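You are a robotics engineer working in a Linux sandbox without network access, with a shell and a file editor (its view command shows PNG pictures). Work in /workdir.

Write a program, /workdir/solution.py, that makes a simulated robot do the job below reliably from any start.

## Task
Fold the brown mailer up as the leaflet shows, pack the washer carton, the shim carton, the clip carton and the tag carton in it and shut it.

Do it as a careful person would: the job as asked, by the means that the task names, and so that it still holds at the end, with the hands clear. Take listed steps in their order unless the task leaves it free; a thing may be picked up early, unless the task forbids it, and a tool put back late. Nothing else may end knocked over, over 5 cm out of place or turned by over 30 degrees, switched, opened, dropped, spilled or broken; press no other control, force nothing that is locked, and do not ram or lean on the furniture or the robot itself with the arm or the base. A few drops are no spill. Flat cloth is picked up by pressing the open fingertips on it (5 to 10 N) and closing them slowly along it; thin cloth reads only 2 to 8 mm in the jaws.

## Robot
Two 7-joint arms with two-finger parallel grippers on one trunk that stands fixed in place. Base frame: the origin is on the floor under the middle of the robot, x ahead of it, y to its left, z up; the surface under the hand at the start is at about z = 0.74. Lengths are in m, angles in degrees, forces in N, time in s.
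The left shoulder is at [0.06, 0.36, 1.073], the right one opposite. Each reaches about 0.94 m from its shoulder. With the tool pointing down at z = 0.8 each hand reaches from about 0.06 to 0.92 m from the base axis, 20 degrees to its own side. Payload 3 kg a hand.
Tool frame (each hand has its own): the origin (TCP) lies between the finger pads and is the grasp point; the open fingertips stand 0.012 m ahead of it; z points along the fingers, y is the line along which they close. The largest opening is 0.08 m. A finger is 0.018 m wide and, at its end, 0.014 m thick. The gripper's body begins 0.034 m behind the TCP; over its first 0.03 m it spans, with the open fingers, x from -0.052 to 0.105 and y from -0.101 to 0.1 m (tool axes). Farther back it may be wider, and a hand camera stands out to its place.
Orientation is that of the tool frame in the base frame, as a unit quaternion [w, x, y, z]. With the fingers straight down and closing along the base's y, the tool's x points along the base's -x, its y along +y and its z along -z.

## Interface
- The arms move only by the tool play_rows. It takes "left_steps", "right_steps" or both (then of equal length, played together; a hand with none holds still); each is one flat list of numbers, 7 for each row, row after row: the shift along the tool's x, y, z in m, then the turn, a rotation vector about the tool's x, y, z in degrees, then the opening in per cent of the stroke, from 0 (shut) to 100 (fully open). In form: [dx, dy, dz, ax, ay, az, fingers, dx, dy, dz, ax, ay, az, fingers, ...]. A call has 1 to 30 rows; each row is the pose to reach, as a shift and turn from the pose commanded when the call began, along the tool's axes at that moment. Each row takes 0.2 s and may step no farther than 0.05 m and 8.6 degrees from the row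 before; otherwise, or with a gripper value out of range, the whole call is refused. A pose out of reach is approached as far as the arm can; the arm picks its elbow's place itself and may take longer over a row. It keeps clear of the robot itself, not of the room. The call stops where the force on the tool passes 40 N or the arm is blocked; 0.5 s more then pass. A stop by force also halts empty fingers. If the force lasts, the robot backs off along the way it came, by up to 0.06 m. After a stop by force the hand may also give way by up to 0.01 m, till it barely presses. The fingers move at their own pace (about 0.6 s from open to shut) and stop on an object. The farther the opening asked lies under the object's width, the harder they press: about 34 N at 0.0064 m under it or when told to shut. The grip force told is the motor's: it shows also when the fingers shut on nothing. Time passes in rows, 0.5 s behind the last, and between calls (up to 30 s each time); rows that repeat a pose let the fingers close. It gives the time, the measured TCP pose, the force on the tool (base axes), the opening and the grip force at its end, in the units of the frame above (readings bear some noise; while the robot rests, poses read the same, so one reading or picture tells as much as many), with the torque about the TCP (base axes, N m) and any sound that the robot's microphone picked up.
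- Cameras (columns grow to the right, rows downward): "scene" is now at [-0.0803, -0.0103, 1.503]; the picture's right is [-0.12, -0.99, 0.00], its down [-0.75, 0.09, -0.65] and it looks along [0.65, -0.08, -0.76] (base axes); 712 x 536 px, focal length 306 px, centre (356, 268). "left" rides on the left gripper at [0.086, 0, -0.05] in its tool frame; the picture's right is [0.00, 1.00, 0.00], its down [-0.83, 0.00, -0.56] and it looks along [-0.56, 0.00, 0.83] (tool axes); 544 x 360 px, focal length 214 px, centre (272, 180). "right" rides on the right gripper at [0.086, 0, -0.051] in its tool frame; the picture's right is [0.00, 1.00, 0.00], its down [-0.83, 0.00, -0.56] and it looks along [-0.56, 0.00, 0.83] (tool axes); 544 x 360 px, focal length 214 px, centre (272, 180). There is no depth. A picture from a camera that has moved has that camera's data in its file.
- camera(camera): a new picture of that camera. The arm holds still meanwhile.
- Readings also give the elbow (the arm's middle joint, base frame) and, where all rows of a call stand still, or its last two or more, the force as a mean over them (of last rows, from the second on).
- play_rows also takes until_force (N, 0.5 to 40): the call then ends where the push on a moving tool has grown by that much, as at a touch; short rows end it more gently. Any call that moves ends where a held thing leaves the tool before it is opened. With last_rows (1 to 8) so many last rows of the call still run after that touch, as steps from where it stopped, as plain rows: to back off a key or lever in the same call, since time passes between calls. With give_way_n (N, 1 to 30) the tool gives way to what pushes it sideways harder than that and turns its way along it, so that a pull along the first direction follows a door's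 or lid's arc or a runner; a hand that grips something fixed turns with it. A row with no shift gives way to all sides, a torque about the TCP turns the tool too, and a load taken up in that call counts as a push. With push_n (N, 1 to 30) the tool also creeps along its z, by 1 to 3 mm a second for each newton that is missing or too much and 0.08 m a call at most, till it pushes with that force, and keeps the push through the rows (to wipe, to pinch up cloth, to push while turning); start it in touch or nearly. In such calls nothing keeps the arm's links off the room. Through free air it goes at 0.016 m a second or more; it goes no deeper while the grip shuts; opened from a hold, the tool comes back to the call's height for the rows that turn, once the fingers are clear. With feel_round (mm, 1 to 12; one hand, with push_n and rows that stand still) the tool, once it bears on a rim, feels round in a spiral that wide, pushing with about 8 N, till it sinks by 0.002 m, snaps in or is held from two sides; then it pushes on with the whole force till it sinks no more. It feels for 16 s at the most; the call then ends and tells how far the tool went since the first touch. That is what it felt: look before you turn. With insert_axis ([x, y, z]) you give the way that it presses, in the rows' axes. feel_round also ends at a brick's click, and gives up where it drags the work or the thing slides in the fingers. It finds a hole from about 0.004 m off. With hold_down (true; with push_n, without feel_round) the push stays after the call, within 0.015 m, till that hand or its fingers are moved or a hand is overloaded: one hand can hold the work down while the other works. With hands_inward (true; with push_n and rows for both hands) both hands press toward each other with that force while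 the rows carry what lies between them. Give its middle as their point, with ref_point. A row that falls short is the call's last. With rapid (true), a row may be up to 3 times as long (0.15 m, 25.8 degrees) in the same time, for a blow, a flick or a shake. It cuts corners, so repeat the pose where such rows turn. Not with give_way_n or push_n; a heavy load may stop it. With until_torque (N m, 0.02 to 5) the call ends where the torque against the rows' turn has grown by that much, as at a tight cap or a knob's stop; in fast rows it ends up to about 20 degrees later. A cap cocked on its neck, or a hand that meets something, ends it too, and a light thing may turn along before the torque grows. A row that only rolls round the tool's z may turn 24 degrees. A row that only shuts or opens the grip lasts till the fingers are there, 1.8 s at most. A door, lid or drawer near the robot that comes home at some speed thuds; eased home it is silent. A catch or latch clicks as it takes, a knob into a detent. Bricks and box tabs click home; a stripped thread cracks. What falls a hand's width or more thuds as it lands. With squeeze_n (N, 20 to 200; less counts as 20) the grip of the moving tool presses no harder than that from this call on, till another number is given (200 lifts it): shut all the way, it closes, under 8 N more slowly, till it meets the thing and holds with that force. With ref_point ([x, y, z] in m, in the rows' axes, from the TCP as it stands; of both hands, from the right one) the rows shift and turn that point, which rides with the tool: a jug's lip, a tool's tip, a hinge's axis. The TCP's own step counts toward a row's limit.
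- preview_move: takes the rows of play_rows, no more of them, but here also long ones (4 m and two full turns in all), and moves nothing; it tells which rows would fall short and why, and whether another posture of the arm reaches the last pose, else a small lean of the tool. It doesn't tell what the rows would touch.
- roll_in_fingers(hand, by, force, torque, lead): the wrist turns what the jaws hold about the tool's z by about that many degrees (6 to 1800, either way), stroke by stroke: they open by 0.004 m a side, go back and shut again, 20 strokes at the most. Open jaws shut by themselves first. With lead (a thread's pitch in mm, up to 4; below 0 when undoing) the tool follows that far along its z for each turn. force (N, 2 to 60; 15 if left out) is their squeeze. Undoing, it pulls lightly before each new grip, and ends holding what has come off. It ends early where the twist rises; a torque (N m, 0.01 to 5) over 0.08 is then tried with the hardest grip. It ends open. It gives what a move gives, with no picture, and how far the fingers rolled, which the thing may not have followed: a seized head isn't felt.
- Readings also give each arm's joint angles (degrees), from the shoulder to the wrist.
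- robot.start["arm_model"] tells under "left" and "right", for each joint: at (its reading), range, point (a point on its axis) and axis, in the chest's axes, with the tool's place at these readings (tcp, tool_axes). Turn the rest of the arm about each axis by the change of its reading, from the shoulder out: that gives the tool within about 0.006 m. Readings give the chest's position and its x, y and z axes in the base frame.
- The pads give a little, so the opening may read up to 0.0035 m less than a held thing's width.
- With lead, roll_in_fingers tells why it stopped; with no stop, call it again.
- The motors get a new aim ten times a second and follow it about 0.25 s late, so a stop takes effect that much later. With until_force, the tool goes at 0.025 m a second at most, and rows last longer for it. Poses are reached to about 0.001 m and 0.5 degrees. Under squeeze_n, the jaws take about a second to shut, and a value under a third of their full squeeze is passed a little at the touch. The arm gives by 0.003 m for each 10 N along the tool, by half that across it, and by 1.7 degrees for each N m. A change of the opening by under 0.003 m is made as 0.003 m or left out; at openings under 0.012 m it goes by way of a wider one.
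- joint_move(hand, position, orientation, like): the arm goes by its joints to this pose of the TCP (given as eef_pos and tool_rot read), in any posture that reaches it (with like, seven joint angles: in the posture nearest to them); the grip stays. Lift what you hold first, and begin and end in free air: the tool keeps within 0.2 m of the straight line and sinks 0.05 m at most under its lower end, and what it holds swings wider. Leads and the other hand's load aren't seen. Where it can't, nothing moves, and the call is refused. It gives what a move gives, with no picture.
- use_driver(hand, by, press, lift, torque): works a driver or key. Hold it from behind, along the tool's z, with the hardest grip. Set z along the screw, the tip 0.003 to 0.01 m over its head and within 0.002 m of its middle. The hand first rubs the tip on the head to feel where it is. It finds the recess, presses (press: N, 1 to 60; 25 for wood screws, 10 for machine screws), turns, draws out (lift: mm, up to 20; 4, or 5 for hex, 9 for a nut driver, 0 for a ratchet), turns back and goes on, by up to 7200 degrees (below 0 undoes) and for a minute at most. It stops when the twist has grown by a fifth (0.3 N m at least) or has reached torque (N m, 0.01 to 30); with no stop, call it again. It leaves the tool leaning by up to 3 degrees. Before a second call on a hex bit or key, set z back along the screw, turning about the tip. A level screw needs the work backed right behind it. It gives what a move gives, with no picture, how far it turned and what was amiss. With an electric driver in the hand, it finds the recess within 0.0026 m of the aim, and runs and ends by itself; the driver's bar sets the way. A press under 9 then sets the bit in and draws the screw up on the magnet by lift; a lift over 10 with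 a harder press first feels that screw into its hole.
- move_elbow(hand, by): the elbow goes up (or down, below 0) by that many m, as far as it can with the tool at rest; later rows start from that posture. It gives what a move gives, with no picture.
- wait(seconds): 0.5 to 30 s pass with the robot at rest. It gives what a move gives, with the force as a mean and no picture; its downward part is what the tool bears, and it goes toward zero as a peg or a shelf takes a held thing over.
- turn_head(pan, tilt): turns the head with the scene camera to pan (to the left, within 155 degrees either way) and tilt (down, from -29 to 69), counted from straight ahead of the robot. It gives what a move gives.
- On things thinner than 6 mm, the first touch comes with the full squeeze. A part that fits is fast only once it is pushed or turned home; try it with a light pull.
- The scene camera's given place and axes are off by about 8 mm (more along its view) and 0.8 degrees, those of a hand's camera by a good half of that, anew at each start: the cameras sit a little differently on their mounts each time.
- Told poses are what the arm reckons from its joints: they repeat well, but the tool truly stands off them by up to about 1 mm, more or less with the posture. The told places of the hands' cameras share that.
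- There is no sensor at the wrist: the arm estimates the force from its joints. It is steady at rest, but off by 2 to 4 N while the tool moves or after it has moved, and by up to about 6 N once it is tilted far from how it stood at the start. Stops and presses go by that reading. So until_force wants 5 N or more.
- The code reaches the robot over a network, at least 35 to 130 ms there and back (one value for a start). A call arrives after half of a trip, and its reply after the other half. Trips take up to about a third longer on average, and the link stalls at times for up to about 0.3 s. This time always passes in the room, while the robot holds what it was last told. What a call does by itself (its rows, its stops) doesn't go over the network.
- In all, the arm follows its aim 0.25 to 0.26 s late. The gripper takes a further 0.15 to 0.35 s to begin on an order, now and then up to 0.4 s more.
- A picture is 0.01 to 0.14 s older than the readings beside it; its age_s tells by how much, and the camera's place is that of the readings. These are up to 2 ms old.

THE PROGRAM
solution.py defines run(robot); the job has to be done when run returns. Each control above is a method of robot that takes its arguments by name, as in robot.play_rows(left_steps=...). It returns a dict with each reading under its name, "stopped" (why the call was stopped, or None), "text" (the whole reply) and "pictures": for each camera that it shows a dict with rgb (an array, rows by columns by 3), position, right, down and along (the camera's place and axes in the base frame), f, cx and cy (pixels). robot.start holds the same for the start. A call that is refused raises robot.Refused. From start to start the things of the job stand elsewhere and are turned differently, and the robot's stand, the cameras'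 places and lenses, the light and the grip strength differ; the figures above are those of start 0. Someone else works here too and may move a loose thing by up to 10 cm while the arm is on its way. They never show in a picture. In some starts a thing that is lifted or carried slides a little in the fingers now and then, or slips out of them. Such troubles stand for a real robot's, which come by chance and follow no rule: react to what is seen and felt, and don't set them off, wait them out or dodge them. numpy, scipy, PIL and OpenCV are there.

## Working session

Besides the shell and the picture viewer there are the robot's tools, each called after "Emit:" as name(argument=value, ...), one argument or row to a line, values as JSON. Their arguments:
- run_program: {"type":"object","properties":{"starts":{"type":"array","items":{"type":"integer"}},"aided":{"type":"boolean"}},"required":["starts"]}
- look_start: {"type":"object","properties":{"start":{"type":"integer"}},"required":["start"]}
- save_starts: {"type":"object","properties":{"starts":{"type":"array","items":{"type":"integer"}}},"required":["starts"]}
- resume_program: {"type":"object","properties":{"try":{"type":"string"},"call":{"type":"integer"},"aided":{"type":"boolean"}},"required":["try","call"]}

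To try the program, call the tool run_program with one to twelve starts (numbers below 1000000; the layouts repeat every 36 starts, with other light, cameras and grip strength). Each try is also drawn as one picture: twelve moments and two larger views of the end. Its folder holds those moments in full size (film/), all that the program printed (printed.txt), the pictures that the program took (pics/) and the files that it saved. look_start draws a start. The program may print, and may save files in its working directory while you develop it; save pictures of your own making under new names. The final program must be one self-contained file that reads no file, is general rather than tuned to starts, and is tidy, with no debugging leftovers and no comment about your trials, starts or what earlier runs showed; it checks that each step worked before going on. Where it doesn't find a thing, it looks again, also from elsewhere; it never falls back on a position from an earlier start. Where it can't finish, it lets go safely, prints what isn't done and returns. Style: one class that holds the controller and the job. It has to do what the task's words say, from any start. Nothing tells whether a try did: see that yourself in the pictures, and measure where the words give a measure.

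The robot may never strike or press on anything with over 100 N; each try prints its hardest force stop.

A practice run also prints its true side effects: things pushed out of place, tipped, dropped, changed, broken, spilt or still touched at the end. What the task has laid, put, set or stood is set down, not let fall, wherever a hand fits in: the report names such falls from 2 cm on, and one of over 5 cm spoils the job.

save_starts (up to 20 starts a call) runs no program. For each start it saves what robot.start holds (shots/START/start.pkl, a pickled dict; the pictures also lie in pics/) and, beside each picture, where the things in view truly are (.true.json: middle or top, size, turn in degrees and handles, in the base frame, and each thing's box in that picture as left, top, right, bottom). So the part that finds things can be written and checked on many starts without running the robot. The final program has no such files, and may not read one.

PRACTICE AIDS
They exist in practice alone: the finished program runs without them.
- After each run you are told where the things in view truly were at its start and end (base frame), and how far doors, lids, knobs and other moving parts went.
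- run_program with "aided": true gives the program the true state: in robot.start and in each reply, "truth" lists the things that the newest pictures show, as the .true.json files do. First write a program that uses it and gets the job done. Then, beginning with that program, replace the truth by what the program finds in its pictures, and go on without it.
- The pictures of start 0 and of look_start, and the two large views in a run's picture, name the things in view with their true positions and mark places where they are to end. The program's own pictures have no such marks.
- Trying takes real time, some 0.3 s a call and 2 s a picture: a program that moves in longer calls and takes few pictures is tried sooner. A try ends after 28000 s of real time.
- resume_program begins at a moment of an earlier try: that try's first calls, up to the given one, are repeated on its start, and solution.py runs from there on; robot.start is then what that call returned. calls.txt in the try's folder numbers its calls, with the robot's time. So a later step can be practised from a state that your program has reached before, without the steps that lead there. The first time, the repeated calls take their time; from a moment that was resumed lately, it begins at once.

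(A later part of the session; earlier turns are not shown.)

```bash
cd /workdir; cat src/a_head.py src/b_model.py src/c_motion.py
```

```text
"""Folds a roll-end mailer from its flat blank, packs four cartons in it and shuts it.

Lengths are in mm and angles in degrees. The mailer's frame has its origin on the table under
the middle of the floor panel, u to the right, v toward the lid and w up. A side is +1 for the
right hand and the right half of the mailer, -1 for the left.
"""
from collections import namedtuple
from contextlib import suppress
from functools import partial
from itertools import product

import cv2
import numpy as np
from scipy.optimize import least_squares, minimize
from scipy.spatial.transform import Rotation

Pose = namedtuple("Pose", "p R gap")
Panel = namedtuple("Panel", "parent pivot axis corners outward")
View = namedtuple("View", "camera eye axes focal centre tones")
Carton = namedtuple("Carton", "p yaw size")
Grip = namedtuple("Grip", "side heading offset tilt width")

LEFT, RIGHT = -1, 1
HAND = {LEFT: "left", RIGHT: "right"}
X, Y, Z = np.eye(3)
TABLE = 740.0
STROKE = 80.0
TIP = np.array([0.0, 0.0, 12.0])
TCP = np.zeros(3)
SHOULDER = np.array([60.0, 360.0, 1073.0])
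REACH = 780.0
LENS = np.array([86.0, 0.0, -50.0])

# How far off a hand camera's and the head camera's mount may be: three shifts, three turns.
CAMERAS = ("scene", "left", "right")
MOUNT_SPREAD = ([4, 4, 8, 0.5, 0.5, 0.5], [8, 8, 20, 0.8, 0.8, 0.8])

# Tones are log(red / blue) and log(green^2 / (red blue)), counted from those of the card.
BLUE = -0.69
WHITE = (-0.35, -0.08)
EDGE_WEIGHTS = np.array([4.0, 2.0, 6.0])
# A carton's colour: the span of directions from white in those two tones, and the least distance.
HUES = {"washer": (-14, 8, 0.55), "shim": (70, 130, 0.3), "clip": (-62, -20, 0.35), "tag": (23, 55, 0.55)}

# The table's map: rows run ahead, columns to the left.
CELL = 4.0
MAP = np.stack(np.meshgrid(np.arange(200, 1040, CELL), np.arange(-760, 760, CELL), [TABLE], indexing="ij"), -1)[:, :, 0]

# The mailer: half the card's thickness, half the floor's depth, wall height, lid length.
SKIN, FLOOR, WALL, LID = 1.5, 59.0, 63.0, 115.0
# Each carton's place in the box: the hand's u and v, and how far the carton juts out toward the lid.
SLOTS = ((-35, 8, 13), (-35, -26, 4), (35, 8, 13), (35, -26, 4))
LABEL = np.array([53.0, 25.0, 18.0])
STANCES = np.array([[62.0, 36.0, 18.0], [62.0, 18.0, 36.0]])

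# Joint angles that choose the arm's posture for each kind of work; both arms read alike.
POSTURE = {
    "rest": [-3, -22, 5, 152, 2, 48, 2],
    "down": [25, 15, 4, 125, 0, 45, 28],
    "across": [35, 20, 4, 125, 0, 40, -52],
    "fork": [45, 28, 5, 142, -118, 42, 75],
    "flank": [2, 25, 2, 125, 85, 70, 22],
    "flap": [5, 32, 2, 115, 80, 68, 45],
    "wall": [35, 17, 6, 149, -6, 15, -43],
    "clamp": [23, 19, 4, 140, 88, 34, -145],
}


class Setback(Exception):
    """A step did not go as planned."""


class Blocked(Setback):
    """A carried thing met something on its way down."""


def unit(vector):
    return np.asarray(vector, float) / np.linalg.norm(vector)


def cos_sin(angle):
    return np.cos(np.radians(angle)), np.sin(np.radians(angle))


def ray(angle):
    """The direction in the mailer's v-w plane that is raised from +v by this angle."""
    return np.array([0.0, *cos_sin(angle)])


def turn(axis, angle):
    return Rotation.from_rotvec(np.radians(angle) * np.asarray(axis, float)).as_matrix()


def wrap(angle, period=360.0):
    return (angle + period / 2) % period - period / 2


def frame(z, x):
    """The tool axes with this z and with x as near to the given one as can be."""
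    z = unit(z)
    x = unit(x - z * np.dot(x, z))
    return np.column_stack([x, np.cross(z, x), z])


def inward(side, tilt):
    """The direction that points down and, by the tilt, toward the mailer's middle from a side."""
    c, s = cos_sin(tilt)
    return np.array([-side * s, 0.0, -c])


def span(side, points):
    """The level distance of points from an arm's shoulder."""
    return np.linalg.norm((points - SHOULDER * (1, -side, 1))[..., :2], axis=-1)


def shifted(pose, by=TCP, gap=None):
    return Pose(pose.p + by, pose.R, pose.gap if gap is None else gap)


def on_lid(lean, u, along, inside=0.0):
    """A point given along and under the lid of the erected box, the lid at this angle from +v."""
    return np.array([u, FLOOR, WALL + SKIN]) + along * ray(lean) + inside * ray(lean + 90)

def part(name, side):
    return name + ("+" if side > 0 else "-")


def die_line():
    """The panels of the blank: each with its parent, its crease and its convex outline."""
    def whole(*half):
        return [*half, *((-u, v) for u, v in reversed(half))]

    cuts = {
        "floor": (None, (0, 0), Y, whole((98, -59), (98, 59))),
        "front": ("floor", (0, -59), -Y, whole((95, -122), (95, -59))),
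        "back": ("floor", (0, 59), Y, whole((95, 59), (95, 122))),
        "lid": ("back", (0, 122), Y, whole((87, 122), (87, 237))),
        "tuck": ("lid", (0, 237), Y, whole((82, 237), (82, 272), (79, 281), (72, 288), (62, 291.5))),
    }
    ear = [(95, 62), (148.5, 62), (148.5, 103), (123, 117.5), (95, 119.5)]
    wing = [(87, 123), (97, 125.5), (107, 131), (118, 141), (130, 155.5), (139.5, 171.5), (139.5, 209.5), (87, 228)]
    tab = [(227.5, 19), (231, 22), (231, 39), (227.5, 42)]
    for side in HAND:
        for name, parent, crease, outline in (
                ("front ear", "front", 95, [(u, -v) for u, v in ear]),
                ("back ear", "back", 95, ear),
                ("wing", "lid", 87, wing),
                ("side", "floor", 98, [(98, -60), (161, -60), (161, 60), (98, 60)]),
                ("rim", part("side", side), 161, [(161, -56), (168, -56), (168, 56), (161, 56)]),
                ("lining", part("rim", side), 168, [(168, -56), (227.5, -53), (227.5, 53), (168, 56)]),
                ("front tab", part("lining", side), 227.5, [(u, -v) for u, v in tab]),
                ("back tab", part("lining", side), 227.5, tab)):
            cuts[part(name, side)] = (parent, (side * crease, 0), side * X, [(side * u, v) for u, v in outline])
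    panels = {}
    for name, (parent, crease, reach, outline) in cuts.items():
        corners = np.column_stack([outline, np.full(len(outline), SKIN)])
        runs = np.roll(corners, -1, axis=0) - corners
        outward = np.cross(runs, Z) / np.linalg.norm(runs, axis=1, keepdims=True)
        outward *= np.sign(outward[0] @ (corners[0] - corners.mean(axis=0)))
        panels[name] = Panel(parent, np.array([*crease, SKIN]), np.cross(reach, Z), corners, outward)
    return panels


PANELS = die_line()
FLAT = dict.fromkeys(PANELS, 0.0)


def lineage(name):
    """A panel and those that it hangs on, down to the floor."""
    return [name, *lineage(PANELS[name].parent)] if name else []


def placings(fold):
    """Turn and shift of each panel, from the flat blank to the mailer with these crease angles."""
    placed = {}
    for name, panel in PANELS.items():
        R, t = placed.get(panel.parent, (np.eye(3), np.zeros(3)))
        spin = turn(panel.axis, fold[name])
        placed[name] = R @ spin, t + R @ (panel.pivot - spin @ panel.pivot)
    return placed


def rim_points(name, pitch=5.0):
    """Points round a panel on both of its faces, with the normals of the cut and of the face there."""
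    panel, found = PANELS[name], []
    for a, b, outward in zip(panel.corners, np.roll(panel.corners, -1, axis=0), panel.outward):
        count = int(np.linalg.norm(b - a) / pitch)
        found += [(a + (i + 1) / (count + 1) * (b - a) + SKIN * face, outward, face)
                  for i in range(count) for face in (Z, -Z)]
    return np.array(found).transpose(1, 0, 2)


RIMS = {name: rim_points(name) for name in PANELS}


def first_card(eye, points, placed, skip=None):
    """How far along the way from the eye to each point the first panel lies (1 is at the point)."""
    first = np.full(len(points), np.inf)
    for name, panel in PANELS.items():
        if name == skip:
            continue
        R, t = placed[name]
        start, ways = (eye - t) @ R, (points - eye) @ R
        share = (SKIN - start[2]) / np.where(np.abs(ways[:, 2]) < 1e-9, 1e-9, ways[:, 2])
        beyond = (start + share[:, None] * ways) @ panel.outward.T - np.sum(panel.corners * panel.outward, axis=1)
        first = np.where((share > 0) & (beyond.max(axis=1) < 1), np.minimum(first, share), first)
    return first


def contour(name, eye, placed):
    """The points of a panel's rim that bound it as seen from the eye, and the way out of it at each."""
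    R, t = placed[name]
    points, cuts, faces = RIMS[name]
    sight = points - (eye - t) @ R
    bounding = np.sum(sight * cuts, axis=1) * np.sum(sight * faces, axis=1) < 0
    out = np.cross(sight, np.cross(cuts, faces))
    out *= (np.sign(np.sum(out * (cuts + faces), axis=1)) / np.linalg.norm(out, axis=1))[:, None]
    return points[bounding] @ R.T + t, out[bounding] @ R.T


def silhouette(eye, fold, panels):
    """The points where the mailer's outline stands against its background, and the way out at each."""
    placed = placings(fold)
    points, out = map(np.concatenate, zip(*(contour(name, eye, placed) for name in panels)))
    clear = np.isinf(first_card(eye, points + 2.5 * out, placed))
    clear &= np.isinf(first_card(eye, points + 6 * out, placed))
    return points[clear], out[clear]


def visible_contour(eye, placed, panels):
    """The points of these panels' rims that the eye sees and that no other panel continues."""
    found = []
    for name in panels:
        points, out = contour(name, eye, placed)
        seen = (first_card(eye, points, placed, name) > 1) & (first_card(eye, points + 3 * out, placed, name) > 1.03)
        found.append((points[seen], out[seen]))
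    return map(np.concatenate, zip(*found))


def project(view, points):
    local = (points - view.eye) @ view.axes
    return view.centre + view.focal * local[..., :2] / np.maximum(local[..., 2:], 1.0)


def cast(view, pixels, height):
    """Where the rays of these pixels meet a level plane."""
    rays = np.concatenate([(pixels - view.centre) / view.focal, np.ones_like(pixels[..., :1])], -1) @ view.axes.T
    return view.eye + rays * (height - view.eye[2]) / np.minimum(rays[..., 2:], -1e-3)


def sample(image, pixels):
    """The image's values at a two-dimensional array of pixel positions; NaN outside it."""
    pixels = np.clip(pixels, -50, 5000).astype(np.float32)
    return cv2.remap(image, pixels[..., 0], pixels[..., 1], cv2.INTER_LINEAR,
                     borderMode=cv2.BORDER_CONSTANT, borderValue=(np.nan,) * 4)


def remounted(view, error):
    """The view with its camera shifted and turned in its own axes."""
    return view._replace(eye=view.eye + view.axes @ error[:3], axes=view.axes @ turn(error[3:], 1))


def cuboid(carton):
    """The eight corners of a carton; its place is the middle of its underside."""
    signs = np.array([(a, b, c) for a in (-0.5, 0.5) for b in (-0.5, 0.5) for c in (0, 1)])
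    return carton.p + (signs * carton.size) @ turn(Z, carton.yaw).T


def coloured(tones, name, strength=1.0):
    warmth, green = tones[..., 0] - WHITE[0], tones[..., 1] - WHITE[1]
    low, high, least = HUES[name]
    hue = np.degrees(np.arctan2(green, warmth))
    return (low < hue) & (hue < high) & (np.hypot(warmth, green) > least * strength) & (tones[..., 2] > 3)


def blue(tones):
    return (np.abs(tones[..., 0] - BLUE) < 0.2) & (np.abs(tones[..., 1] + 0.07) < 0.2)


def pale(tones):
    near = np.linalg.norm(tones[..., :2] - WHITE, axis=2) < 0.17
    return cv2.morphologyEx(near.astype(np.uint8), cv2.MORPH_OPEN, np.ones((3, 3), np.uint8)) > 0


def blob_hulls(own, label):
    """The outline of each patch of a colour, once alone and once with the pale parts that it touches."""
    for mask in (own, own | label):
        count, blobs = cv2.connectedComponents(cv2.dilate(mask.astype(np.uint8), np.ones((5, 5), np.uint8)))
        for blob in np.flatnonzero(np.bincount(blobs[own], minlength=count) > 30):
            pixels = np.argwhere((blobs == blob) & mask)[:, None, ::-1] + 0.6 * np.array([X, -X, Y, -Y])[:, :2]
            yield cv2.convexHull(pixels.reshape(-1, 2).astype(np.float32))


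def fit_cuboid(view, hull, start):
    """Shifts and turns a carton till its picture covers the outline. Tells the overlap and the carton."""
    def placed(values):
        return start._replace(p=np.array([*values[:2], start.p[2]]), yaw=values[2])

    def mismatch(values):
        model = cv2.convexHull(project(view, cuboid(placed(values))).astype(np.float32))
        shared = cv2.intersectConvexConvex(hull, model)[0]
        return -shared / (cv2.contourArea(hull) + cv2.contourArea(model) - shared)

    first = min(((*start.p[:2], start.yaw + extra) for extra in range(0, 180, 30)), key=mismatch)
    simplex = first + np.vstack([np.zeros(3), np.diag([4, 4, 10])])
    fit = minimize(mismatch, first, method="Nelder-Mead", options={"initial_simplex": simplex, "xatol": 0.1})
    return -fit.fun, placed(fit.x)


def coloured_border(view, carton, labelled):
    """Points on a carton's outline and on its label's, and the step in the picture toward its colour at each."""
    points, steps = [], []
    rings = [(cuboid(carton), 2.0), (cuboid(carton._replace(size=LABEL))[1::2], -2.0)]
    for corners, inwards in rings[:1 + labelled]:
        ring = corners[cv2.convexHull(project(view, corners).astype(np.float32), returnPoints=False)[:, 0]]
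        for a, b in zip(ring, np.roll(ring, -1, axis=0)):
            count, run = int(np.linalg.norm(b - a) / 4), unit(project(view, b) - project(view, a))
            points += list(np.linspace(a, b, count + 2)[1:-1])
            steps += [inwards * np.array([-run[1], run[0]])] * count
    return np.array(points), np.array(steps)


def fit_border(view, tinge, carton, labelled):
    """Shifts and turns a carton onto the edges of its colour. Tells the share found, less a doubt, and the carton."""
    for shift, swivel, count in ((18, 15, 23), (2, 2, 9)):
        points, steps = coloured_border(view, carton, labelled)
        shifts = np.array([(x, y, 0) for x, y in product(np.linspace(-shift, shift, count), repeat=2)])
        yaws = np.linspace(-swivel, swivel, 11)
        scores = []
        for yaw in yaws:
            pixels = project(view, (points - carton.p) @ turn(Z, yaw).T + carton.p + shifts[:, None])
            rise = np.nan_to_num(sample(tinge, pixels + steps) - sample(tinge, pixels - steps))
            scores.append(np.tanh(rise / 0.15).mean(axis=1))
        score = np.max(scores)
        best, spot = np.nonzero(np.array(scores) >= score - 0.02)
        carton = carton._replace(p=carton.p + shifts[spot].mean(axis=0), yaw=carton.yaw + yaws[best].mean())
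    return score - (0.0 if labelled else 0.2), carton


def trace_carton(name, view, carton):
    """The best fit of a carton near its expected place: label up, label down or on its side."""
    tinge = view.tones[..., :2] @ np.float32(cos_sin(np.mean(HUES[name][:2])))
    return max((fit_border(view, tinge, carton._replace(size=STANCES[stance]), labelled)
                for stance, labelled in ((0, True), (0, False), (1, False))), key=lambda fit: fit[0])


def painted(shapes, margin=0.0):
    """The cells of the table's map that these convex shapes cover, widened by a margin."""
    covered = np.zeros(MAP.shape[:2], np.uint8)
    for shape in shapes:
        cells = (np.asarray(shape)[:, 1::-1] - MAP[0, 0, 1::-1]) / CELL
        cv2.fillConvexPoly(covered, cv2.convexHull(np.round(8 * cells).astype(np.int32)), 1, shift=3)
    return cv2.distanceTransform(1 - covered, cv2.DIST_L2, 5) <= margin / CELL


def widened(cells, ahead, aside):
    kernel = np.ones((2 * int(ahead / CELL) + 1, 2 * int(aside / CELL) + 1), np.uint8)
    return cv2.dilate(cells.astype(np.uint8), kernel) > 0


def outlines(fold, origin, yaw):
    """The corners of every panel, for a mailer at this place."""
    return [origin + (PANELS[name].corners @ R.T + t) @ turn(Z, yaw).T for name, (R, t) in placings(fold).items()]


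def shadow(view, points):
    """The spots of the table that these points hide in a view."""
    return cast(view, project(view, points), TABLE)


class MailerJob:
    def __init__(self, robot):
        self.robot = robot
        self.reading = robot.start
        self.sounds = ""
        self.goal = {side: self.measured(side) for side in HAND}
        self.origin, self.yaw = np.array([600.0, 0.0, TABLE]), -90.0
        self.fold = dict(FLAT)
        self.hold = None
        self.edge = self.left = self.bench = self.free = None
        self.mount = {camera: np.zeros(6) for camera in CAMERAS}
        self.tint = {camera: np.array([0.43, 0.11, 0.0]) for camera in CAMERAS}
        self.cartons = {}
        self.slot = 0
        self.locked = []

    # ------------------------------------------------------------------ moving

    def measured(self, side):
        hand = HAND[side]
        w, x, y, z = self.reading[hand + "_tool_rot"]
        return Pose(1000 * np.array(self.reading[hand + "_eef_pos"]),
                    Rotation.from_quat([x, y, z, w]).as_matrix(),
                    min(STROKE, 1000 * self.reading[hand + "_gripper_width"]))

    def force(self, side):
        return np.array(self.reading[HAND[side] + "_wrist_force"])

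    def call(self, control, **arguments):
        try:
            reply = getattr(self.robot, control)(**arguments)
        except self.robot.Refused as refusal:
            raise Setback(f"{control} was refused: {refusal}") from None
        self.reading = {**self.reading, **reply}
        self.sounds += str(reply.get("heard") or "")
        return reply

    def wait(self, seconds):
        self.call("wait", seconds=seconds)

    def adopt(self, sides):
        """After a stop the robot counts its rows from where the hands stand."""
        for side in sides:
            self.goal[side] = shifted(self.measured(side), gap=self.goal[side].gap)

    def rows(self, ways, step, twist):
        """Cuts the hands' ways into rows that bring them to their way points together."""
        rows = []
        last = {side: self.goal[side] for side in ways}
        for i in range(max(map(len, ways.values()))):
            aim = {side: way[min(i, len(way) - 1)] for side, way in ways.items()}
            spin = {side: Rotation.from_matrix(last[side].R.T @ aim[side].R).as_rotvec(degrees=True)
                    for side in ways}
            need = max(max(np.linalg.norm(aim[side].p - last[side].p) / step,
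                           np.linalg.norm(spin[side]) / twist) for side in ways)
            count = max(1, int(np.ceil(need - 1e-6)))
            for share in np.arange(1, count + 1) / count:
                rows.append({side: Pose(last[side].p + share * (aim[side].p - last[side].p),
                                        last[side].R @ turn(spin[side], share), aim[side].gap)
                             for side in ways})
            last = aim
        return rows

    def move(self, ways, step=30, twist=8, dwell=0, carrying=False, **options):
        """Moves each hand through its poses. Tells whether a touch (until_force) ended the move."""
        ways = {side: way if isinstance(way, list) else [way] for side, way in ways.items()}
        rows = self.rows(ways, step, twist)
        rows += rows[-1:] * dwell
        while rows:
            batch, rows = rows[:30], rows[30:]
            steps = {}
            for side in ways:
                p, R, _ = self.goal[side]
                steps[HAND[side] + "_steps"] = [float(value) for row in batch for value in (
                    *R.T @ (row[side].p - p) / 1000,
                    *Rotation.from_matrix(R.T @ row[side].R).as_rotvec(degrees=True),
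                    np.clip(100 * row[side].gap / STROKE, 0, 100))]
            reply = self.call("play_rows", **steps, **options)
            self.goal.update(batch[-1])
            why = str(reply["stopped"] or "")
            short = [key for key in reply if "out of reach" in key]
            if not why and not short:
                continue
            self.adopt(HAND if "limit" in why else ways)
            if "held thing" in why and not carrying:
                at = next(int(key.split()[3]) for key in reply if key.startswith("stopped in row"))
                rest = batch[at - 1:] + rows
                rows = self.rows({side: [row[side] for row in rest] for side in ways}, 50, 8.5)
            elif "until_force" in options and why and "limit" not in why:
                return True
            else:
                raise Setback(why or f"{short[0]}: {reply[short[0]]}")
        return False

    def jaws(self, side, gap, **options):
        """Opens or shuts one hand where it stands and tells the opening reached."""
        self.move({side: shifted(self.goal[side], gap=gap)}, dwell=5, **options)
        return self.measured(side).gap

    def swing(self, side, pose, posture):
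        """Takes a hand through free air to a pose, with the arm in the named posture."""
        x, y, z, w = Rotation.from_matrix(pose.R).as_quat()
        reply = self.call("joint_move", hand=HAND[side], position=[float(c) for c in pose.p / 1000],
                          orientation=[float(c) for c in (w, x, y, z)], like=POSTURE[posture])
        self.adopt([side])
        if reply["stopped"]:
            raise Setback(str(reply["stopped"]))

    def check_pinch(self, side, what, least=1.2, most=5.0):
        if not least < self.measured(side).gap < most:
            raise Setback(f"the {what} is not in the {HAND[side]} hand")

    def withdraw(self, side):
        """Lets go of whatever a hand is at and draws it out backward."""
        if self.goal[side].p[2] < TABLE + 270:
            self.jaws(side, min(STROKE, max(self.measured(side).gap + 8, 20)), squeeze_n=200)
            with suppress(Setback):
                self.move({side: shifted(self.goal[side], self.goal[side].R @ (-80 * Z))}, step=12)

    def lift_clear(self, side, height=235.0):
        """Lifts a hand straight up or, where the arm cannot do that, up and toward the middle of its reach."""
        here = self.goal[side]
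        if here.p[2] < TABLE + height - 5:
            raised = shifted(here, (TABLE + height - here.p[2]) * Z)
            try:
                self.move({side: raised}, step=40)
            except Setback:
                self.move({side: shifted(raised, 90 * np.sign(450 - raised.p[0]) * X)}, step=40)

    def rest(self, *sides):
        """Lifts the hands and parks them to the sides, out of the head camera's view."""
        for side in sides or HAND:
            here = self.goal[side]
            parked = Pose(np.array([380.0, -side * 400.0, TABLE + 310]), frame(-Z, -X), here.gap)
            if np.linalg.norm(here.p - parked.p) < 5:
                continue
            self.lift_clear(side)
            self.swing(side, parked, "rest")

    # ------------------------------------------------------------------ the mailer's frame

    @property
    def axes(self):
        return turn(Z, self.yaw)

    def local(self, point):
        return (point - self.origin) @ self.axes

    def world(self, uvw):
        return self.origin + np.asarray(uvw, float) @ self.axes.T

    def at(self, uvw, z, x, gap, point=TIP):
        """The hand pose that puts a point of the tool at uvw, all given in the mailer's frame."""
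        R = self.axes @ frame(z, x)
        return Pose(self.world(uvw) - R @ point, R, gap)
```

```bash
cd /workdir; cat src/e_survey.py src/f_fold.py
```

```text
    # ------------------------------------------------------------------ surveying the table

    def peek(self, side, eye, z, x, posture):
        """Takes a hand's camera to a place and looks."""
        R = frame(z, x)
        self.swing(side, Pose(np.asarray(eye) - R @ LENS, R, self.goal[side].gap), posture)
        return self.look(HAND[side])

    def match_mailer(self, view):
        """Slides and turns the mailer's outline over the table's map. Tells the best score and its place."""
        warmth, green, _ = sample(view.tones, project(view, MAP)).transpose(2, 0, 1)
        middle = (np.abs(MAP[..., 0] - 620) < 160) & (np.abs(MAP[..., 1]) < 400)
        warmth += BLUE - np.nanpercentile(warmth[middle], 20)
        card = (np.abs(warmth) < 0.25) & (np.abs(green) < 0.3)
        votes = card.astype(np.float32) - (np.abs(warmth - BLUE) < 0.2)
        row, column, half = len(MAP) // 2, len(MAP[0]) // 2, int(330 / CELL)
        yaws = range(-180, 180, 4) if self.edge is None else self.yaw + np.arange(-72, 73, 4)
        lids = {self.fold["lid"], 55, 90} if self.fold["wing-"] > 80 else {self.fold["lid"]}
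        matches = []
        for yaw, lid in product(yaws, lids):
            shapes = [shadow(view, corners) + MAP[row, column] - self.origin
                      for corners in outlines({**self.fold, "lid": lid}, self.origin, yaw)]
            pattern = 3.0 * painted(shapes) - 2.0 * painted(shapes, 24)
            pattern = pattern[row - half:row + half + 1, column - half:column + half + 1].astype(np.float32)
            scores = cv2.filter2D(votes, -1, pattern, borderType=cv2.BORDER_CONSTANT) / np.abs(pattern).sum()
            matches.append((scores.max(), MAP[np.unravel_index(scores.argmax(), scores.shape)], float(yaw)))
        return max(matches, key=lambda match: match[0])

    def find_mailer(self):
        """Looks for the mailer all over the table, turning the head if need be. Gives the view."""
        self.rest()
        for pan, tilt in ((0, 52), (20, 48), (-20, 48), (0, 40)):
            self.call("turn_head", pan=pan, tilt=tilt)
            scene = self.look("scene")
            score, origin, yaw = self.match_mailer(scene)
            if score > 0.45:
                self.origin, self.yaw = origin, yaw
                return scene
        raise Setback("the mailer is not to be seen")

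    def balance(self, view):
        """Takes the colour of the blank's floor as this camera's zero."""
        spots = self.world([[(u, v, 3) for u in range(-70, 71, 10)] for v in range(-40, 181, 10)])
        tint = np.nanmedian(sample(view.tones, project(view, spots)), axis=(0, 1)) * [1, 1, 0]
        self.tint[view.camera] = self.tint[view.camera] + np.nan_to_num(tint)
        return view._replace(tones=view.tones - np.nan_to_num(tint).astype(np.float32))

    def blue_cells(self, view, spots=MAP):
        return blue(sample(cv2.GaussianBlur(view.tones, (0, 0), 0.7), project(view, spots)))

    def front_edge(self, view, near, within):
        """How far ahead of the robot the blue table top begins."""
        xs, ys = np.arange(near - within, near + within, 0.5), self.origin[1] + np.arange(-300, 300, 4.0)
        share = self.blue_cells(view, np.stack(np.meshgrid(xs, ys, [TABLE], indexing="ij"), -1)[:, :, 0]).mean(axis=1)
        at = int(np.argmax(share[24:] - share[:-24]))
        return float(np.interp((share[at] + share[at + 24]) / 2, np.maximum.accumulate(share[at:at + 25]),
                               xs[at:at + 25]))

    def survey(self):
        """Finds the blank, the table's edge and the cartons, and calibrates the cameras on the blank."""
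        views = [self.balance(self.find_mailer())]
        self.move({side: shifted(self.goal[side], gap=STROKE) for side in HAND}, dwell=3)
        middle, edge = self.world((0, 85, 0)), self.front_edge(views[0], 420, 140) + 20
        for side in HAND:
            views.append(self.balance(self.peek(side, middle + (-210, -side * 40, 290), -Z, -X, "down")))
            views.append(self.peek(side, middle + (-30, -side * 220, 290), -Z, -side * Y, "across"))
            over_edge = (edge + 80, middle[1] - side * 60, TABLE + 300)
            views.append(self.peek(side, over_edge, -0.56 * X - 0.83 * Z, -X, "down"))
            self.rest(side)
        before = dict(self.mount)
        if min(self.fit_mailer(views, calibrate=True)) < 60:
            self.mount = before
            raise Setback("the views of the flat mailer disagree")
        views = [remounted(view, self.mount[view.camera] - before[view.camera]) for view in views]
        self.edge = np.mean([self.front_edge(view, edge, 50) for view in views[3::3]])
        self.map_table(views)

    def map_table(self, views):
        """Notes where the cartons are, which part of the table is free, and where to work."""
        bare = self.blue_cells(views[0])
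        self.left = MAP[0, bare[np.abs(MAP[:, 0, 0] - self.edge - 200) < 190].mean(axis=0) > 0.3, 1].max()
        for name in HUES:
            found = max((self.spot_carton(name, view) for view in views[1:]), key=lambda pair: pair[0])
            if found[0] < 0.75:
                self.search_carton(name)
            else:
                self.cartons[name] = found[1]
        shadows = [shadow(views[0], cuboid(carton)) for carton in self.cartons.values()]
        free = bare | painted(outlines(self.fold, self.origin, self.yaw) + shadows, 14)
        self.free = ~widened(~widened(free, 4, 4), 4, 4) & (MAP[..., 0] > self.edge + 4) & (MAP[..., 1] < self.left)

        def crowding(y):
            needed = painted([[(self.edge + ahead, y + aside) for ahead in (12, 275) for aside in (-376, 356)]])
            return np.sum(needed & ~self.free) + abs(y) / 8

        self.bench = min(range(-150, 151, 5), key=crowding)

    def spot_carton(self, name, view):
        """The best match for the named carton in a view, as a share of overlap and the carton's pose."""
        own, label = coloured(view.tones, name), pale(view.tones)
        known, best = self.cartons.get(name), (0.0, None)
        for hull in blob_hulls(own, label):
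            (x, y), sizes, angle = cv2.minAreaRect(cast(view, hull[:, 0], TABLE + 9)[:, :2].astype(np.float32))
            near = known is not None and np.hypot(*(known.p[:2] - (x, y))) < 150
            on_table = 0 < x - self.edge < 480 and -650 < y < self.left
            if not (50 < max(sizes) < 130 and min(sizes) > 16 and (on_table or near)):
                continue
            inside = cv2.fillConvexPoly(np.zeros(label.shape, np.uint8), np.round(hull).astype(np.int32), 1) > 0
            labelled = label[inside].mean() > 0.1
            if own[inside].mean() < 0.17 or not (labelled or near):
                continue
            for size in STANCES[:1] if known is None else STANCES:
                overlap, carton = fit_cuboid(view, hull, Carton(np.array([x, y, TABLE]), angle, size))
                overlap -= 0.06 * (not labelled)
                if overlap > best[0]:
                    best = overlap, carton
        return best

    def note_carton(self, name, view):
        """Notes where a carton lies if this view shows it. Tells whether it does."""
        overlap, carton = self.spot_carton(name, view)
        if overlap > 0.7:
            self.cartons[name] = carton
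        return overlap > 0.7

    def search_carton(self, name):
        """Looks in the box, then over the table from one place after another, till the carton is found."""
        known = self.cartons.get(name)
        if self.locked and self.lies_inside(name):
            self.cartons[name] = known._replace(p=self.origin)
            return
        places = [(self.edge + ahead, aside) for ahead in (120, 300) for aside in (260, -260, 80, -80, 420, -420)]
        if known is not None:
            places.sort(key=lambda place: np.hypot(*(known.p[:2] - place)))
            places.insert(0, known.p[:2])
        for x, y in places:
            side = LEFT if y > 0 else RIGHT
            self.rest(-side)
            self.lift_clear(side, 290)
            eye = (np.clip(x - 130, 300, 660), y, TABLE + 340)
            if self.note_carton(name, self.peek(side, eye, -Z, -X, "down")):
                return
        raise Setback(f"the {name} carton is not to be seen")

    # ------------------------------------------------------------------ bringing the blank to the edge

    def corner_grip(self, side, back, clear, height):
        """Shut fingers standing in the inner corner between a side panel and an ear."""
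        return self.at((side * (163.5 + clear), back * (69.5 + clear), height), -Z, -Y, 0)

    def slide_blank(self, origin, yaw):
        """Cages the flat blank by two opposite inner corners and slides it over the table."""
        lean = 1 if wrap(self.yaw + 90) + wrap(yaw + 90) < 0 else -1

        def both(clear, heights):
            return {side: self.corner_grip(side, side * lean, clear, heights[side]) for side in HAND}

        for side, pose in both(9, dict.fromkeys(HAND, 200)).items():
            self.swing(side, pose, "down")
        self.move(both(9, dict.fromkeys(HAND, 70)))
        self.confirm_place([self.look(hand) for hand in HAND.values()], 5)
        self.move(both(9, dict.fromkeys(HAND, 5)), step=18)
        self.move(both(9, dict.fromkeys(HAND, -2)), step=0.6, dwell=2)
        heights = {side: self.measured(side).p[2] - TIP[2] - TABLE + 0.8 for side in HAND}
        if max(heights.values()) > 2.6:
            raise Setback("a finger landed on something beside the blank")
        self.move(both(9, heights), dwell=1)
        self.move(both(0, heights), step=2, dwell=1)
        start, start_yaw = self.origin, self.yaw
        ways = {side: [] for side in HAND}
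        for share in np.linspace(0, 1, 13)[1:]:
            self.origin = start + share * (origin - start)
            self.yaw = start_yaw + share * wrap(yaw - start_yaw)
            for side, pose in both(0, heights).items():
                ways[side].append(pose)
        self.move(ways, step=7, twist=2.5, dwell=1)
        self.move(both(6, heights), step=3)
        self.move(both(6, dict.fromkeys(HAND, 150)))
        if self.locate([self.look(hand) for hand in HAND.values()]) > 15:
            raise Setback("the flat mailer did not follow the fingers")

    # ------------------------------------------------------------------ front wall

    def front_grip(self, angle, lift=0.0, gap=0.0, hold=None):
        """A hand pinching the front wall from its free edge, the wall standing at this angle."""
        side, u, d = hold or self.hold
        return self.at(np.array([u, -FLOOR, SKIN + lift]) + d * ray(180 - angle),
                       ray(-angle), side * X, gap, TCP)

    def front_fork(self, angle, slant, depth, gap, over):
        """Open jaws slanted over the free edge of the front wall, which stands at this angle."""
        edge = np.array([-60, -FLOOR, SKIN]) + WALL * ray(180 - angle) - SKIN * ray(90 - angle)
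        tip = edge + (gap / 2 - over) * ray(90 - slant) + depth * ray(-slant)
        return self.at(tip, ray(-slant), -X, gap)

    def fork_front(self):
        """Takes the front wall, which hangs over the table's edge, with the left hand."""
        self.rest(LEFT)
        ready = self.front_fork(0, 44, -28, 54, -12)
        self.swing(LEFT, shifted(ready, 130 * Z), "fork")
        self.move({LEFT: ready})
        self.confirm_place([self.look("right")], 8)
        self.move({LEFT: [self.front_fork(0, 48, depth, 54, over) for depth, over in ((-8, 10), (8, 10), (22, 8))]},
                  step=8)
        self.move({LEFT: self.front_fork(3, 24, 23, 50, 4)}, twist=5)
        self.move({LEFT: self.front_fork(10, 24, 24, 20, 3)}, step=10)
        hold = (LEFT, -60.0, 49.0)
        self.move({LEFT: [self.front_fork(18, 24, 25, 10, 1), self.front_grip(24, hold=hold)]}, step=5, dwell=4)
        self.check_pinch(LEFT, "front wall")
        self.hold, self.fold["front"] = hold, 24.0
        self.locate([self.look("right")])

    def hold_front(self, side):
        """Has this hand pinch the raised front wall, and the other let go of it."""
        if self.hold and self.hold[0] == side:
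            return
        if not self.hold:
            self.read_folds(self.size_up(), {"front": range(20, 100, 2)})
        angle, u = self.fold["front"], self.hold[1] + side * 128 if self.hold else side * 60.0
        self.swing(side, self.front_grip(angle, gap=32, hold=(side, side * 150, 190)), "wall")
        self.move({side: [self.front_grip(angle, gap=32, hold=(side, u, height)) for height in (110, 54)]}, step=20)
        self.jaws(side, 0)
        self.check_pinch(side, "front wall")
        self.let_go_front()
        self.hold = (side, u, 54.0)

    def let_go_front(self):
        if self.hold:
            (side, u, _), self.hold = self.hold, None
            self.jaws(side, 10)
            self.jaws(side, 28)
            self.move({side: [self.front_grip(self.fold["front"], gap=28, hold=(side, *spot))
                              for spot in ((u, 110), (side * 170, 190))]}, step=25)

    def reseat_front(self):
        """Sets the held mailer down and takes the front wall anew, since it may have slid in the fingers."""
        side, u, _ = self.hold
        self.check_pinch(side, "front wall")
        with suppress(Setback):
            self.turn_front(self.fold["front"])
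        self.jaws(side, 10)
        self.hold = (side, u, 52.0)
        self.move({side: self.front_grip(self.fold["front"], gap=10)}, step=5)
        self.jaws(side, 0)
        self.check_pinch(side, "front wall")

    def turn_front(self, end):
        angles = np.linspace(self.fold["front"], end, int(abs(end - self.fold["front"]) // 12) + 2)[1:]
        self.fold["front"] = end
        self.move({self.hold[0]: [self.front_grip(angle) for angle in angles]}, twist=6)

    def carry_to(self, x):
        """Slides the mailer by its held front wall to this distance from the robot."""
        self.origin, self.yaw = np.array([x, self.bench, TABLE]), -90.0
        self.move({self.hold[0]: self.front_grip(self.fold["front"])}, step=15, twist=5, dwell=1)

    # ------------------------------------------------------------------ back wall

    def wing_grip(self, floor, back, lid, gap, u=112.0):
        """The right hand at the flat right wing; the angles are those of the panels to the table."""
        spot = np.array([u, -FLOOR, SKIN]) + 2 * FLOOR * ray(floor) + WALL * ray(back) + 42 * ray(lid)
        c, s = cos_sin(20)
        return self.at(spot, -c * X - s * ray(lid), ray(lid), gap, TCP)

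    def raise_back(self):
        """Tips the blank over the table's edge to get hold of a wing, and lifts the back wall by it."""
        overhang, tilt = 45.0, 32.0
        back, lid = self.fold["back"], self.fold["back"] + self.fold["lid"]

        def tipped(pose, angle):
            c, s = cos_sin(angle)
            return shifted(pose, self.axes @ np.array([0, overhang * (1 - c), -overhang * s]))

        def beside_wing(u):
            return tipped(self.wing_grip(tilt, tilt + back, tilt + lid, 64, u), tilt)

        self.carry_to(self.edge + FLOOR - overhang)
        self.locate([self.look("right")])
        self.swing(RIGHT, shifted(beside_wing(215), 86 * Z), "flap")
        self.move({LEFT: [tipped(self.front_grip(80), angle) for angle in (10, 20, tilt)], RIGHT: beside_wing(190)},
                  dwell=1)
        self.move({RIGHT: beside_wing(112)}, step=20)
        self.jaws(RIGHT, 0)
        self.check_pinch(RIGHT, "lid wing")
        self.fold["back"] = 60.0
        stages = [np.maximum(stage, stage[0] + np.array([0, back, lid]))
                  for stage in ((15, 40, 40), (0, 60, 60), (0, 90, 85), (0, 110, 85), (0, 128, 85))]
        self.move({LEFT: [tipped(self.front_grip(76), stage[0]) for stage in stages],
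                   RIGHT: [tipped(self.wing_grip(*stage, 0), stage[0]) for stage in stages]},
                  step=8, twist=4)
        self.fold["front"] = 76

    def crease_back(self, depth=160):
        """Presses the back wall far over by the held wing, so that it springs back to upright."""
        self.move({LEFT: self.front_grip(66), RIGHT: self.wing_grip(0, 136, 85, 0)}, step=4, twist=4)
        self.fold["front"] = 66
        asked = 136.0
        for _ in range(40):
            _, v, w = self.local(self.measured(RIGHT).p) - 42 * ray(85)
            if np.degrees(np.arctan2(w - SKIN, v - FLOOR)) >= depth:
                break
            push = self.force(RIGHT)[2]
            if push < 24:
                asked = min(depth + 10, asked + (3 if push < 16 else 1.5))
            self.move({RIGHT: self.wing_grip(0, asked, 85, 0)}, step=2, dwell=2)
        self.wait(6)
        self.move({RIGHT: [self.wing_grip(0, *angles, 0) for angles in ((135, 88), (115, 100), (104, 106))]},
                  step=10, twist=4, dwell=15)
        self.move({RIGHT: self.wing_grip(0, 93, 80, 0)}, step=10, twist=4, dwell=1)
        self.jaws(RIGHT, 48)
        self.move({RIGHT: self.wing_grip(0, 93, 80, 48, u=220)}, step=20)
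        self.fold.update({"back": 89.0, "lid": -18.0, "back ear+": -35.0, "back ear-": -35.0})

    # ------------------------------------------------------------------ ears and side walls

    def flank(self, side, u, v, w, gap):
        """A hand reaching in from one side, nearly level, its jaws closing along v."""
        return self.at((side * u, v, w), inward(side, 72), Z, gap)

    def fold_ear(self, side, end):
        """Sweeps an ear in and squeezes it against its wall; end is +1 at the back, -1 in front."""
        def pose(u, inner, gap, w=40):
            return self.flank(side, u, end * (inner + gap / 2), w, gap)

        behind = 119 if end > 0 else 99
        self.move({side: [pose(180, behind, 50, 80), pose(165, behind, 50), pose(126, behind, 50)]})
        sweep = []
        for angle in (-30, 0, 25, 45, 60, 75, 90):
            c, s = cos_sin(angle)
            inner = FLOOR - 42 * s + SKIN * c + 14
            gap = 50 if angle < 50 else max(62 - inner + (90 - angle) / 3, 20)
            sweep.append(pose(95 + 42 * c + SKIN * s + 2 * (angle > 0), inner, gap))
        self.move({side: sweep}, step=10)
        self.move({side: [pose(97, 31, 37), pose(70, 31, 37)]}, step=8, dwell=1)
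        self.move({side: pose(70, 44, 17)}, step=3, dwell=3)
        self.wait(5)
        self.move({side: [pose(70, 31, 32), pose(125, 31, 32), pose(170, 31, 32, 70)]}, step=12)
        self.fold[part("back ear" if end > 0 else "front ear", side)] = 90.0

    def raise_side(self, side):
        """Lifts the mailer a little, hooks a finger under the side panel and bends it upright."""
        def hook(u, v, w):
            return self.at((side * u, v, w), inward(side, 50), Z, 60, np.array([9, 0, 12]))

        def arc(angle):
            c, s = cos_sin(angle)
            return hook(98 + 115 * c, -81 + angle / 6, 115 * s)

        self.move({-side: self.front_grip(90, lift=30), side: hook(255, -81, 60)}, step=20)
        self.move({side: [hook(245, -81, 17), hook(213, -81, 17)]}, step=15)
        self.check_pinch(-side, "front wall")
        self.move({-side: [self.front_grip(90, lift) for lift in (20, 0, 0)],
                   side: [arc(angle) for angle in (15, 25, 35)]}, step=10)
        self.move({side: [arc(angle) for angle in (45, 55, 65, 75, 82, 88)]}, step=12, dwell=8)
        self.move({side: [arc(75), arc(60), hook(230, -67, 110)]})
        self.fold[part("side", side)] = 50.0

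    def rolling_grip(self, side, u, w, tilt, gap):
        """A hand astride the side wall, given by the tip of its inner finger."""
        c, s = cos_sin(tilt)
        return self.at((side * (u + gap / 2 * c), 0, w - gap / 2 * s), inward(side, tilt), -Y, gap)

    def roll_side(self, side):
        """Pushes the side panel upright and rolls its lining over the ears."""
        if self.fold[part("lining", side)]:
            ways = [([(235, 150, 20, 55), (140, 140, 50, 80), (125, 89, 50, 80)], 25),
                    ([(89, 96, 50, 80), (69, 106, 50, 80), (50, 110, 50, 80), (49, 70, 20, 55)], 10)]
        else:
            ways = [([(235, 150, 20, 55), (235, 110, 20, 55), (215, 75, 20, 55)], 30),
                    ([(112 + 112 * c, 112 * s, 20, 55) for c, s in map(cos_sin, (45, 60, 75, 90))], 15),
                    ([(u, w, 20, 55) for u, w in ((92, 108), (72, 98), (57, 84), (49, 70))], 12)]
        for way, step in ways:
            self.move({side: [self.rolling_grip(side, *stage) for stage in way]}, step=step)
        self.fold.update({part(name, side): 90.0 for name in ("side", "rim", "lining")})

    def lock_side(self, side):
        """Folds the lining down and works its tabs into the floor's slots. Tells whether both clicked."""
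        middle = 94.5

        def astride(w, gap, tilt=0.0, out=0.0):
            return self.at((side * (middle + out), 0, w), inward(side, tilt), -Y, gap)

        way = ((49, 70, 20, 55), (55, 52, 10, 46), (62, 38, 3, 39), (64, 24, 0, 37))
        self.move({side: [self.rolling_grip(side, *stage) for stage in way]}, step=6)
        for _ in range(3):
            # Jaws that lean outward lift the lining as they shut, so that its tabs do not wedge on the floor.
            self.move({side: astride(25, 30, -10, -6.5)}, step=4, twist=4, dwell=3)
            unloaded = self.force(-side)
            self.move({side: astride(25, 0, -10, 1)}, step=2, dwell=5)
            self.move({side: astride(25, 0)}, twist=3, dwell=2)
            # Jaws that are off the wall's middle push the box sideways against the holding hand.
            middle -= np.clip((self.force(-side) - unloaded) @ self.axes @ (side * X) / 2.5, -4, 4)
            if self.measured(side).gap < 11:
                break
        for w in (18, 17, 18.5, 16, 17.5, 15):
            # Under the palm's press, shutting and opening the jaws sweeps the tabs over their slots.
            self.move({side: astride(25, 14)}, step=3, dwell=3)
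            self.move({side: astride(w, 14)}, step=2, dwell=2)
            self.move({side: astride(w, 0)}, dwell=5)
            self.move({side: astride(w - 2, 13)}, dwell=5)
            if self.sounds.count("click") >= 2:
                self.move({side: astride(12, 13)}, step=2, dwell=8)
                break
        self.move({side: astride(25, 13)}, step=3)
        self.jaws(side, 25)
        self.move({side: [astride(110, 25), astride(140, 25, out=90)]})
        return self.sounds.count("click") >= 2
```

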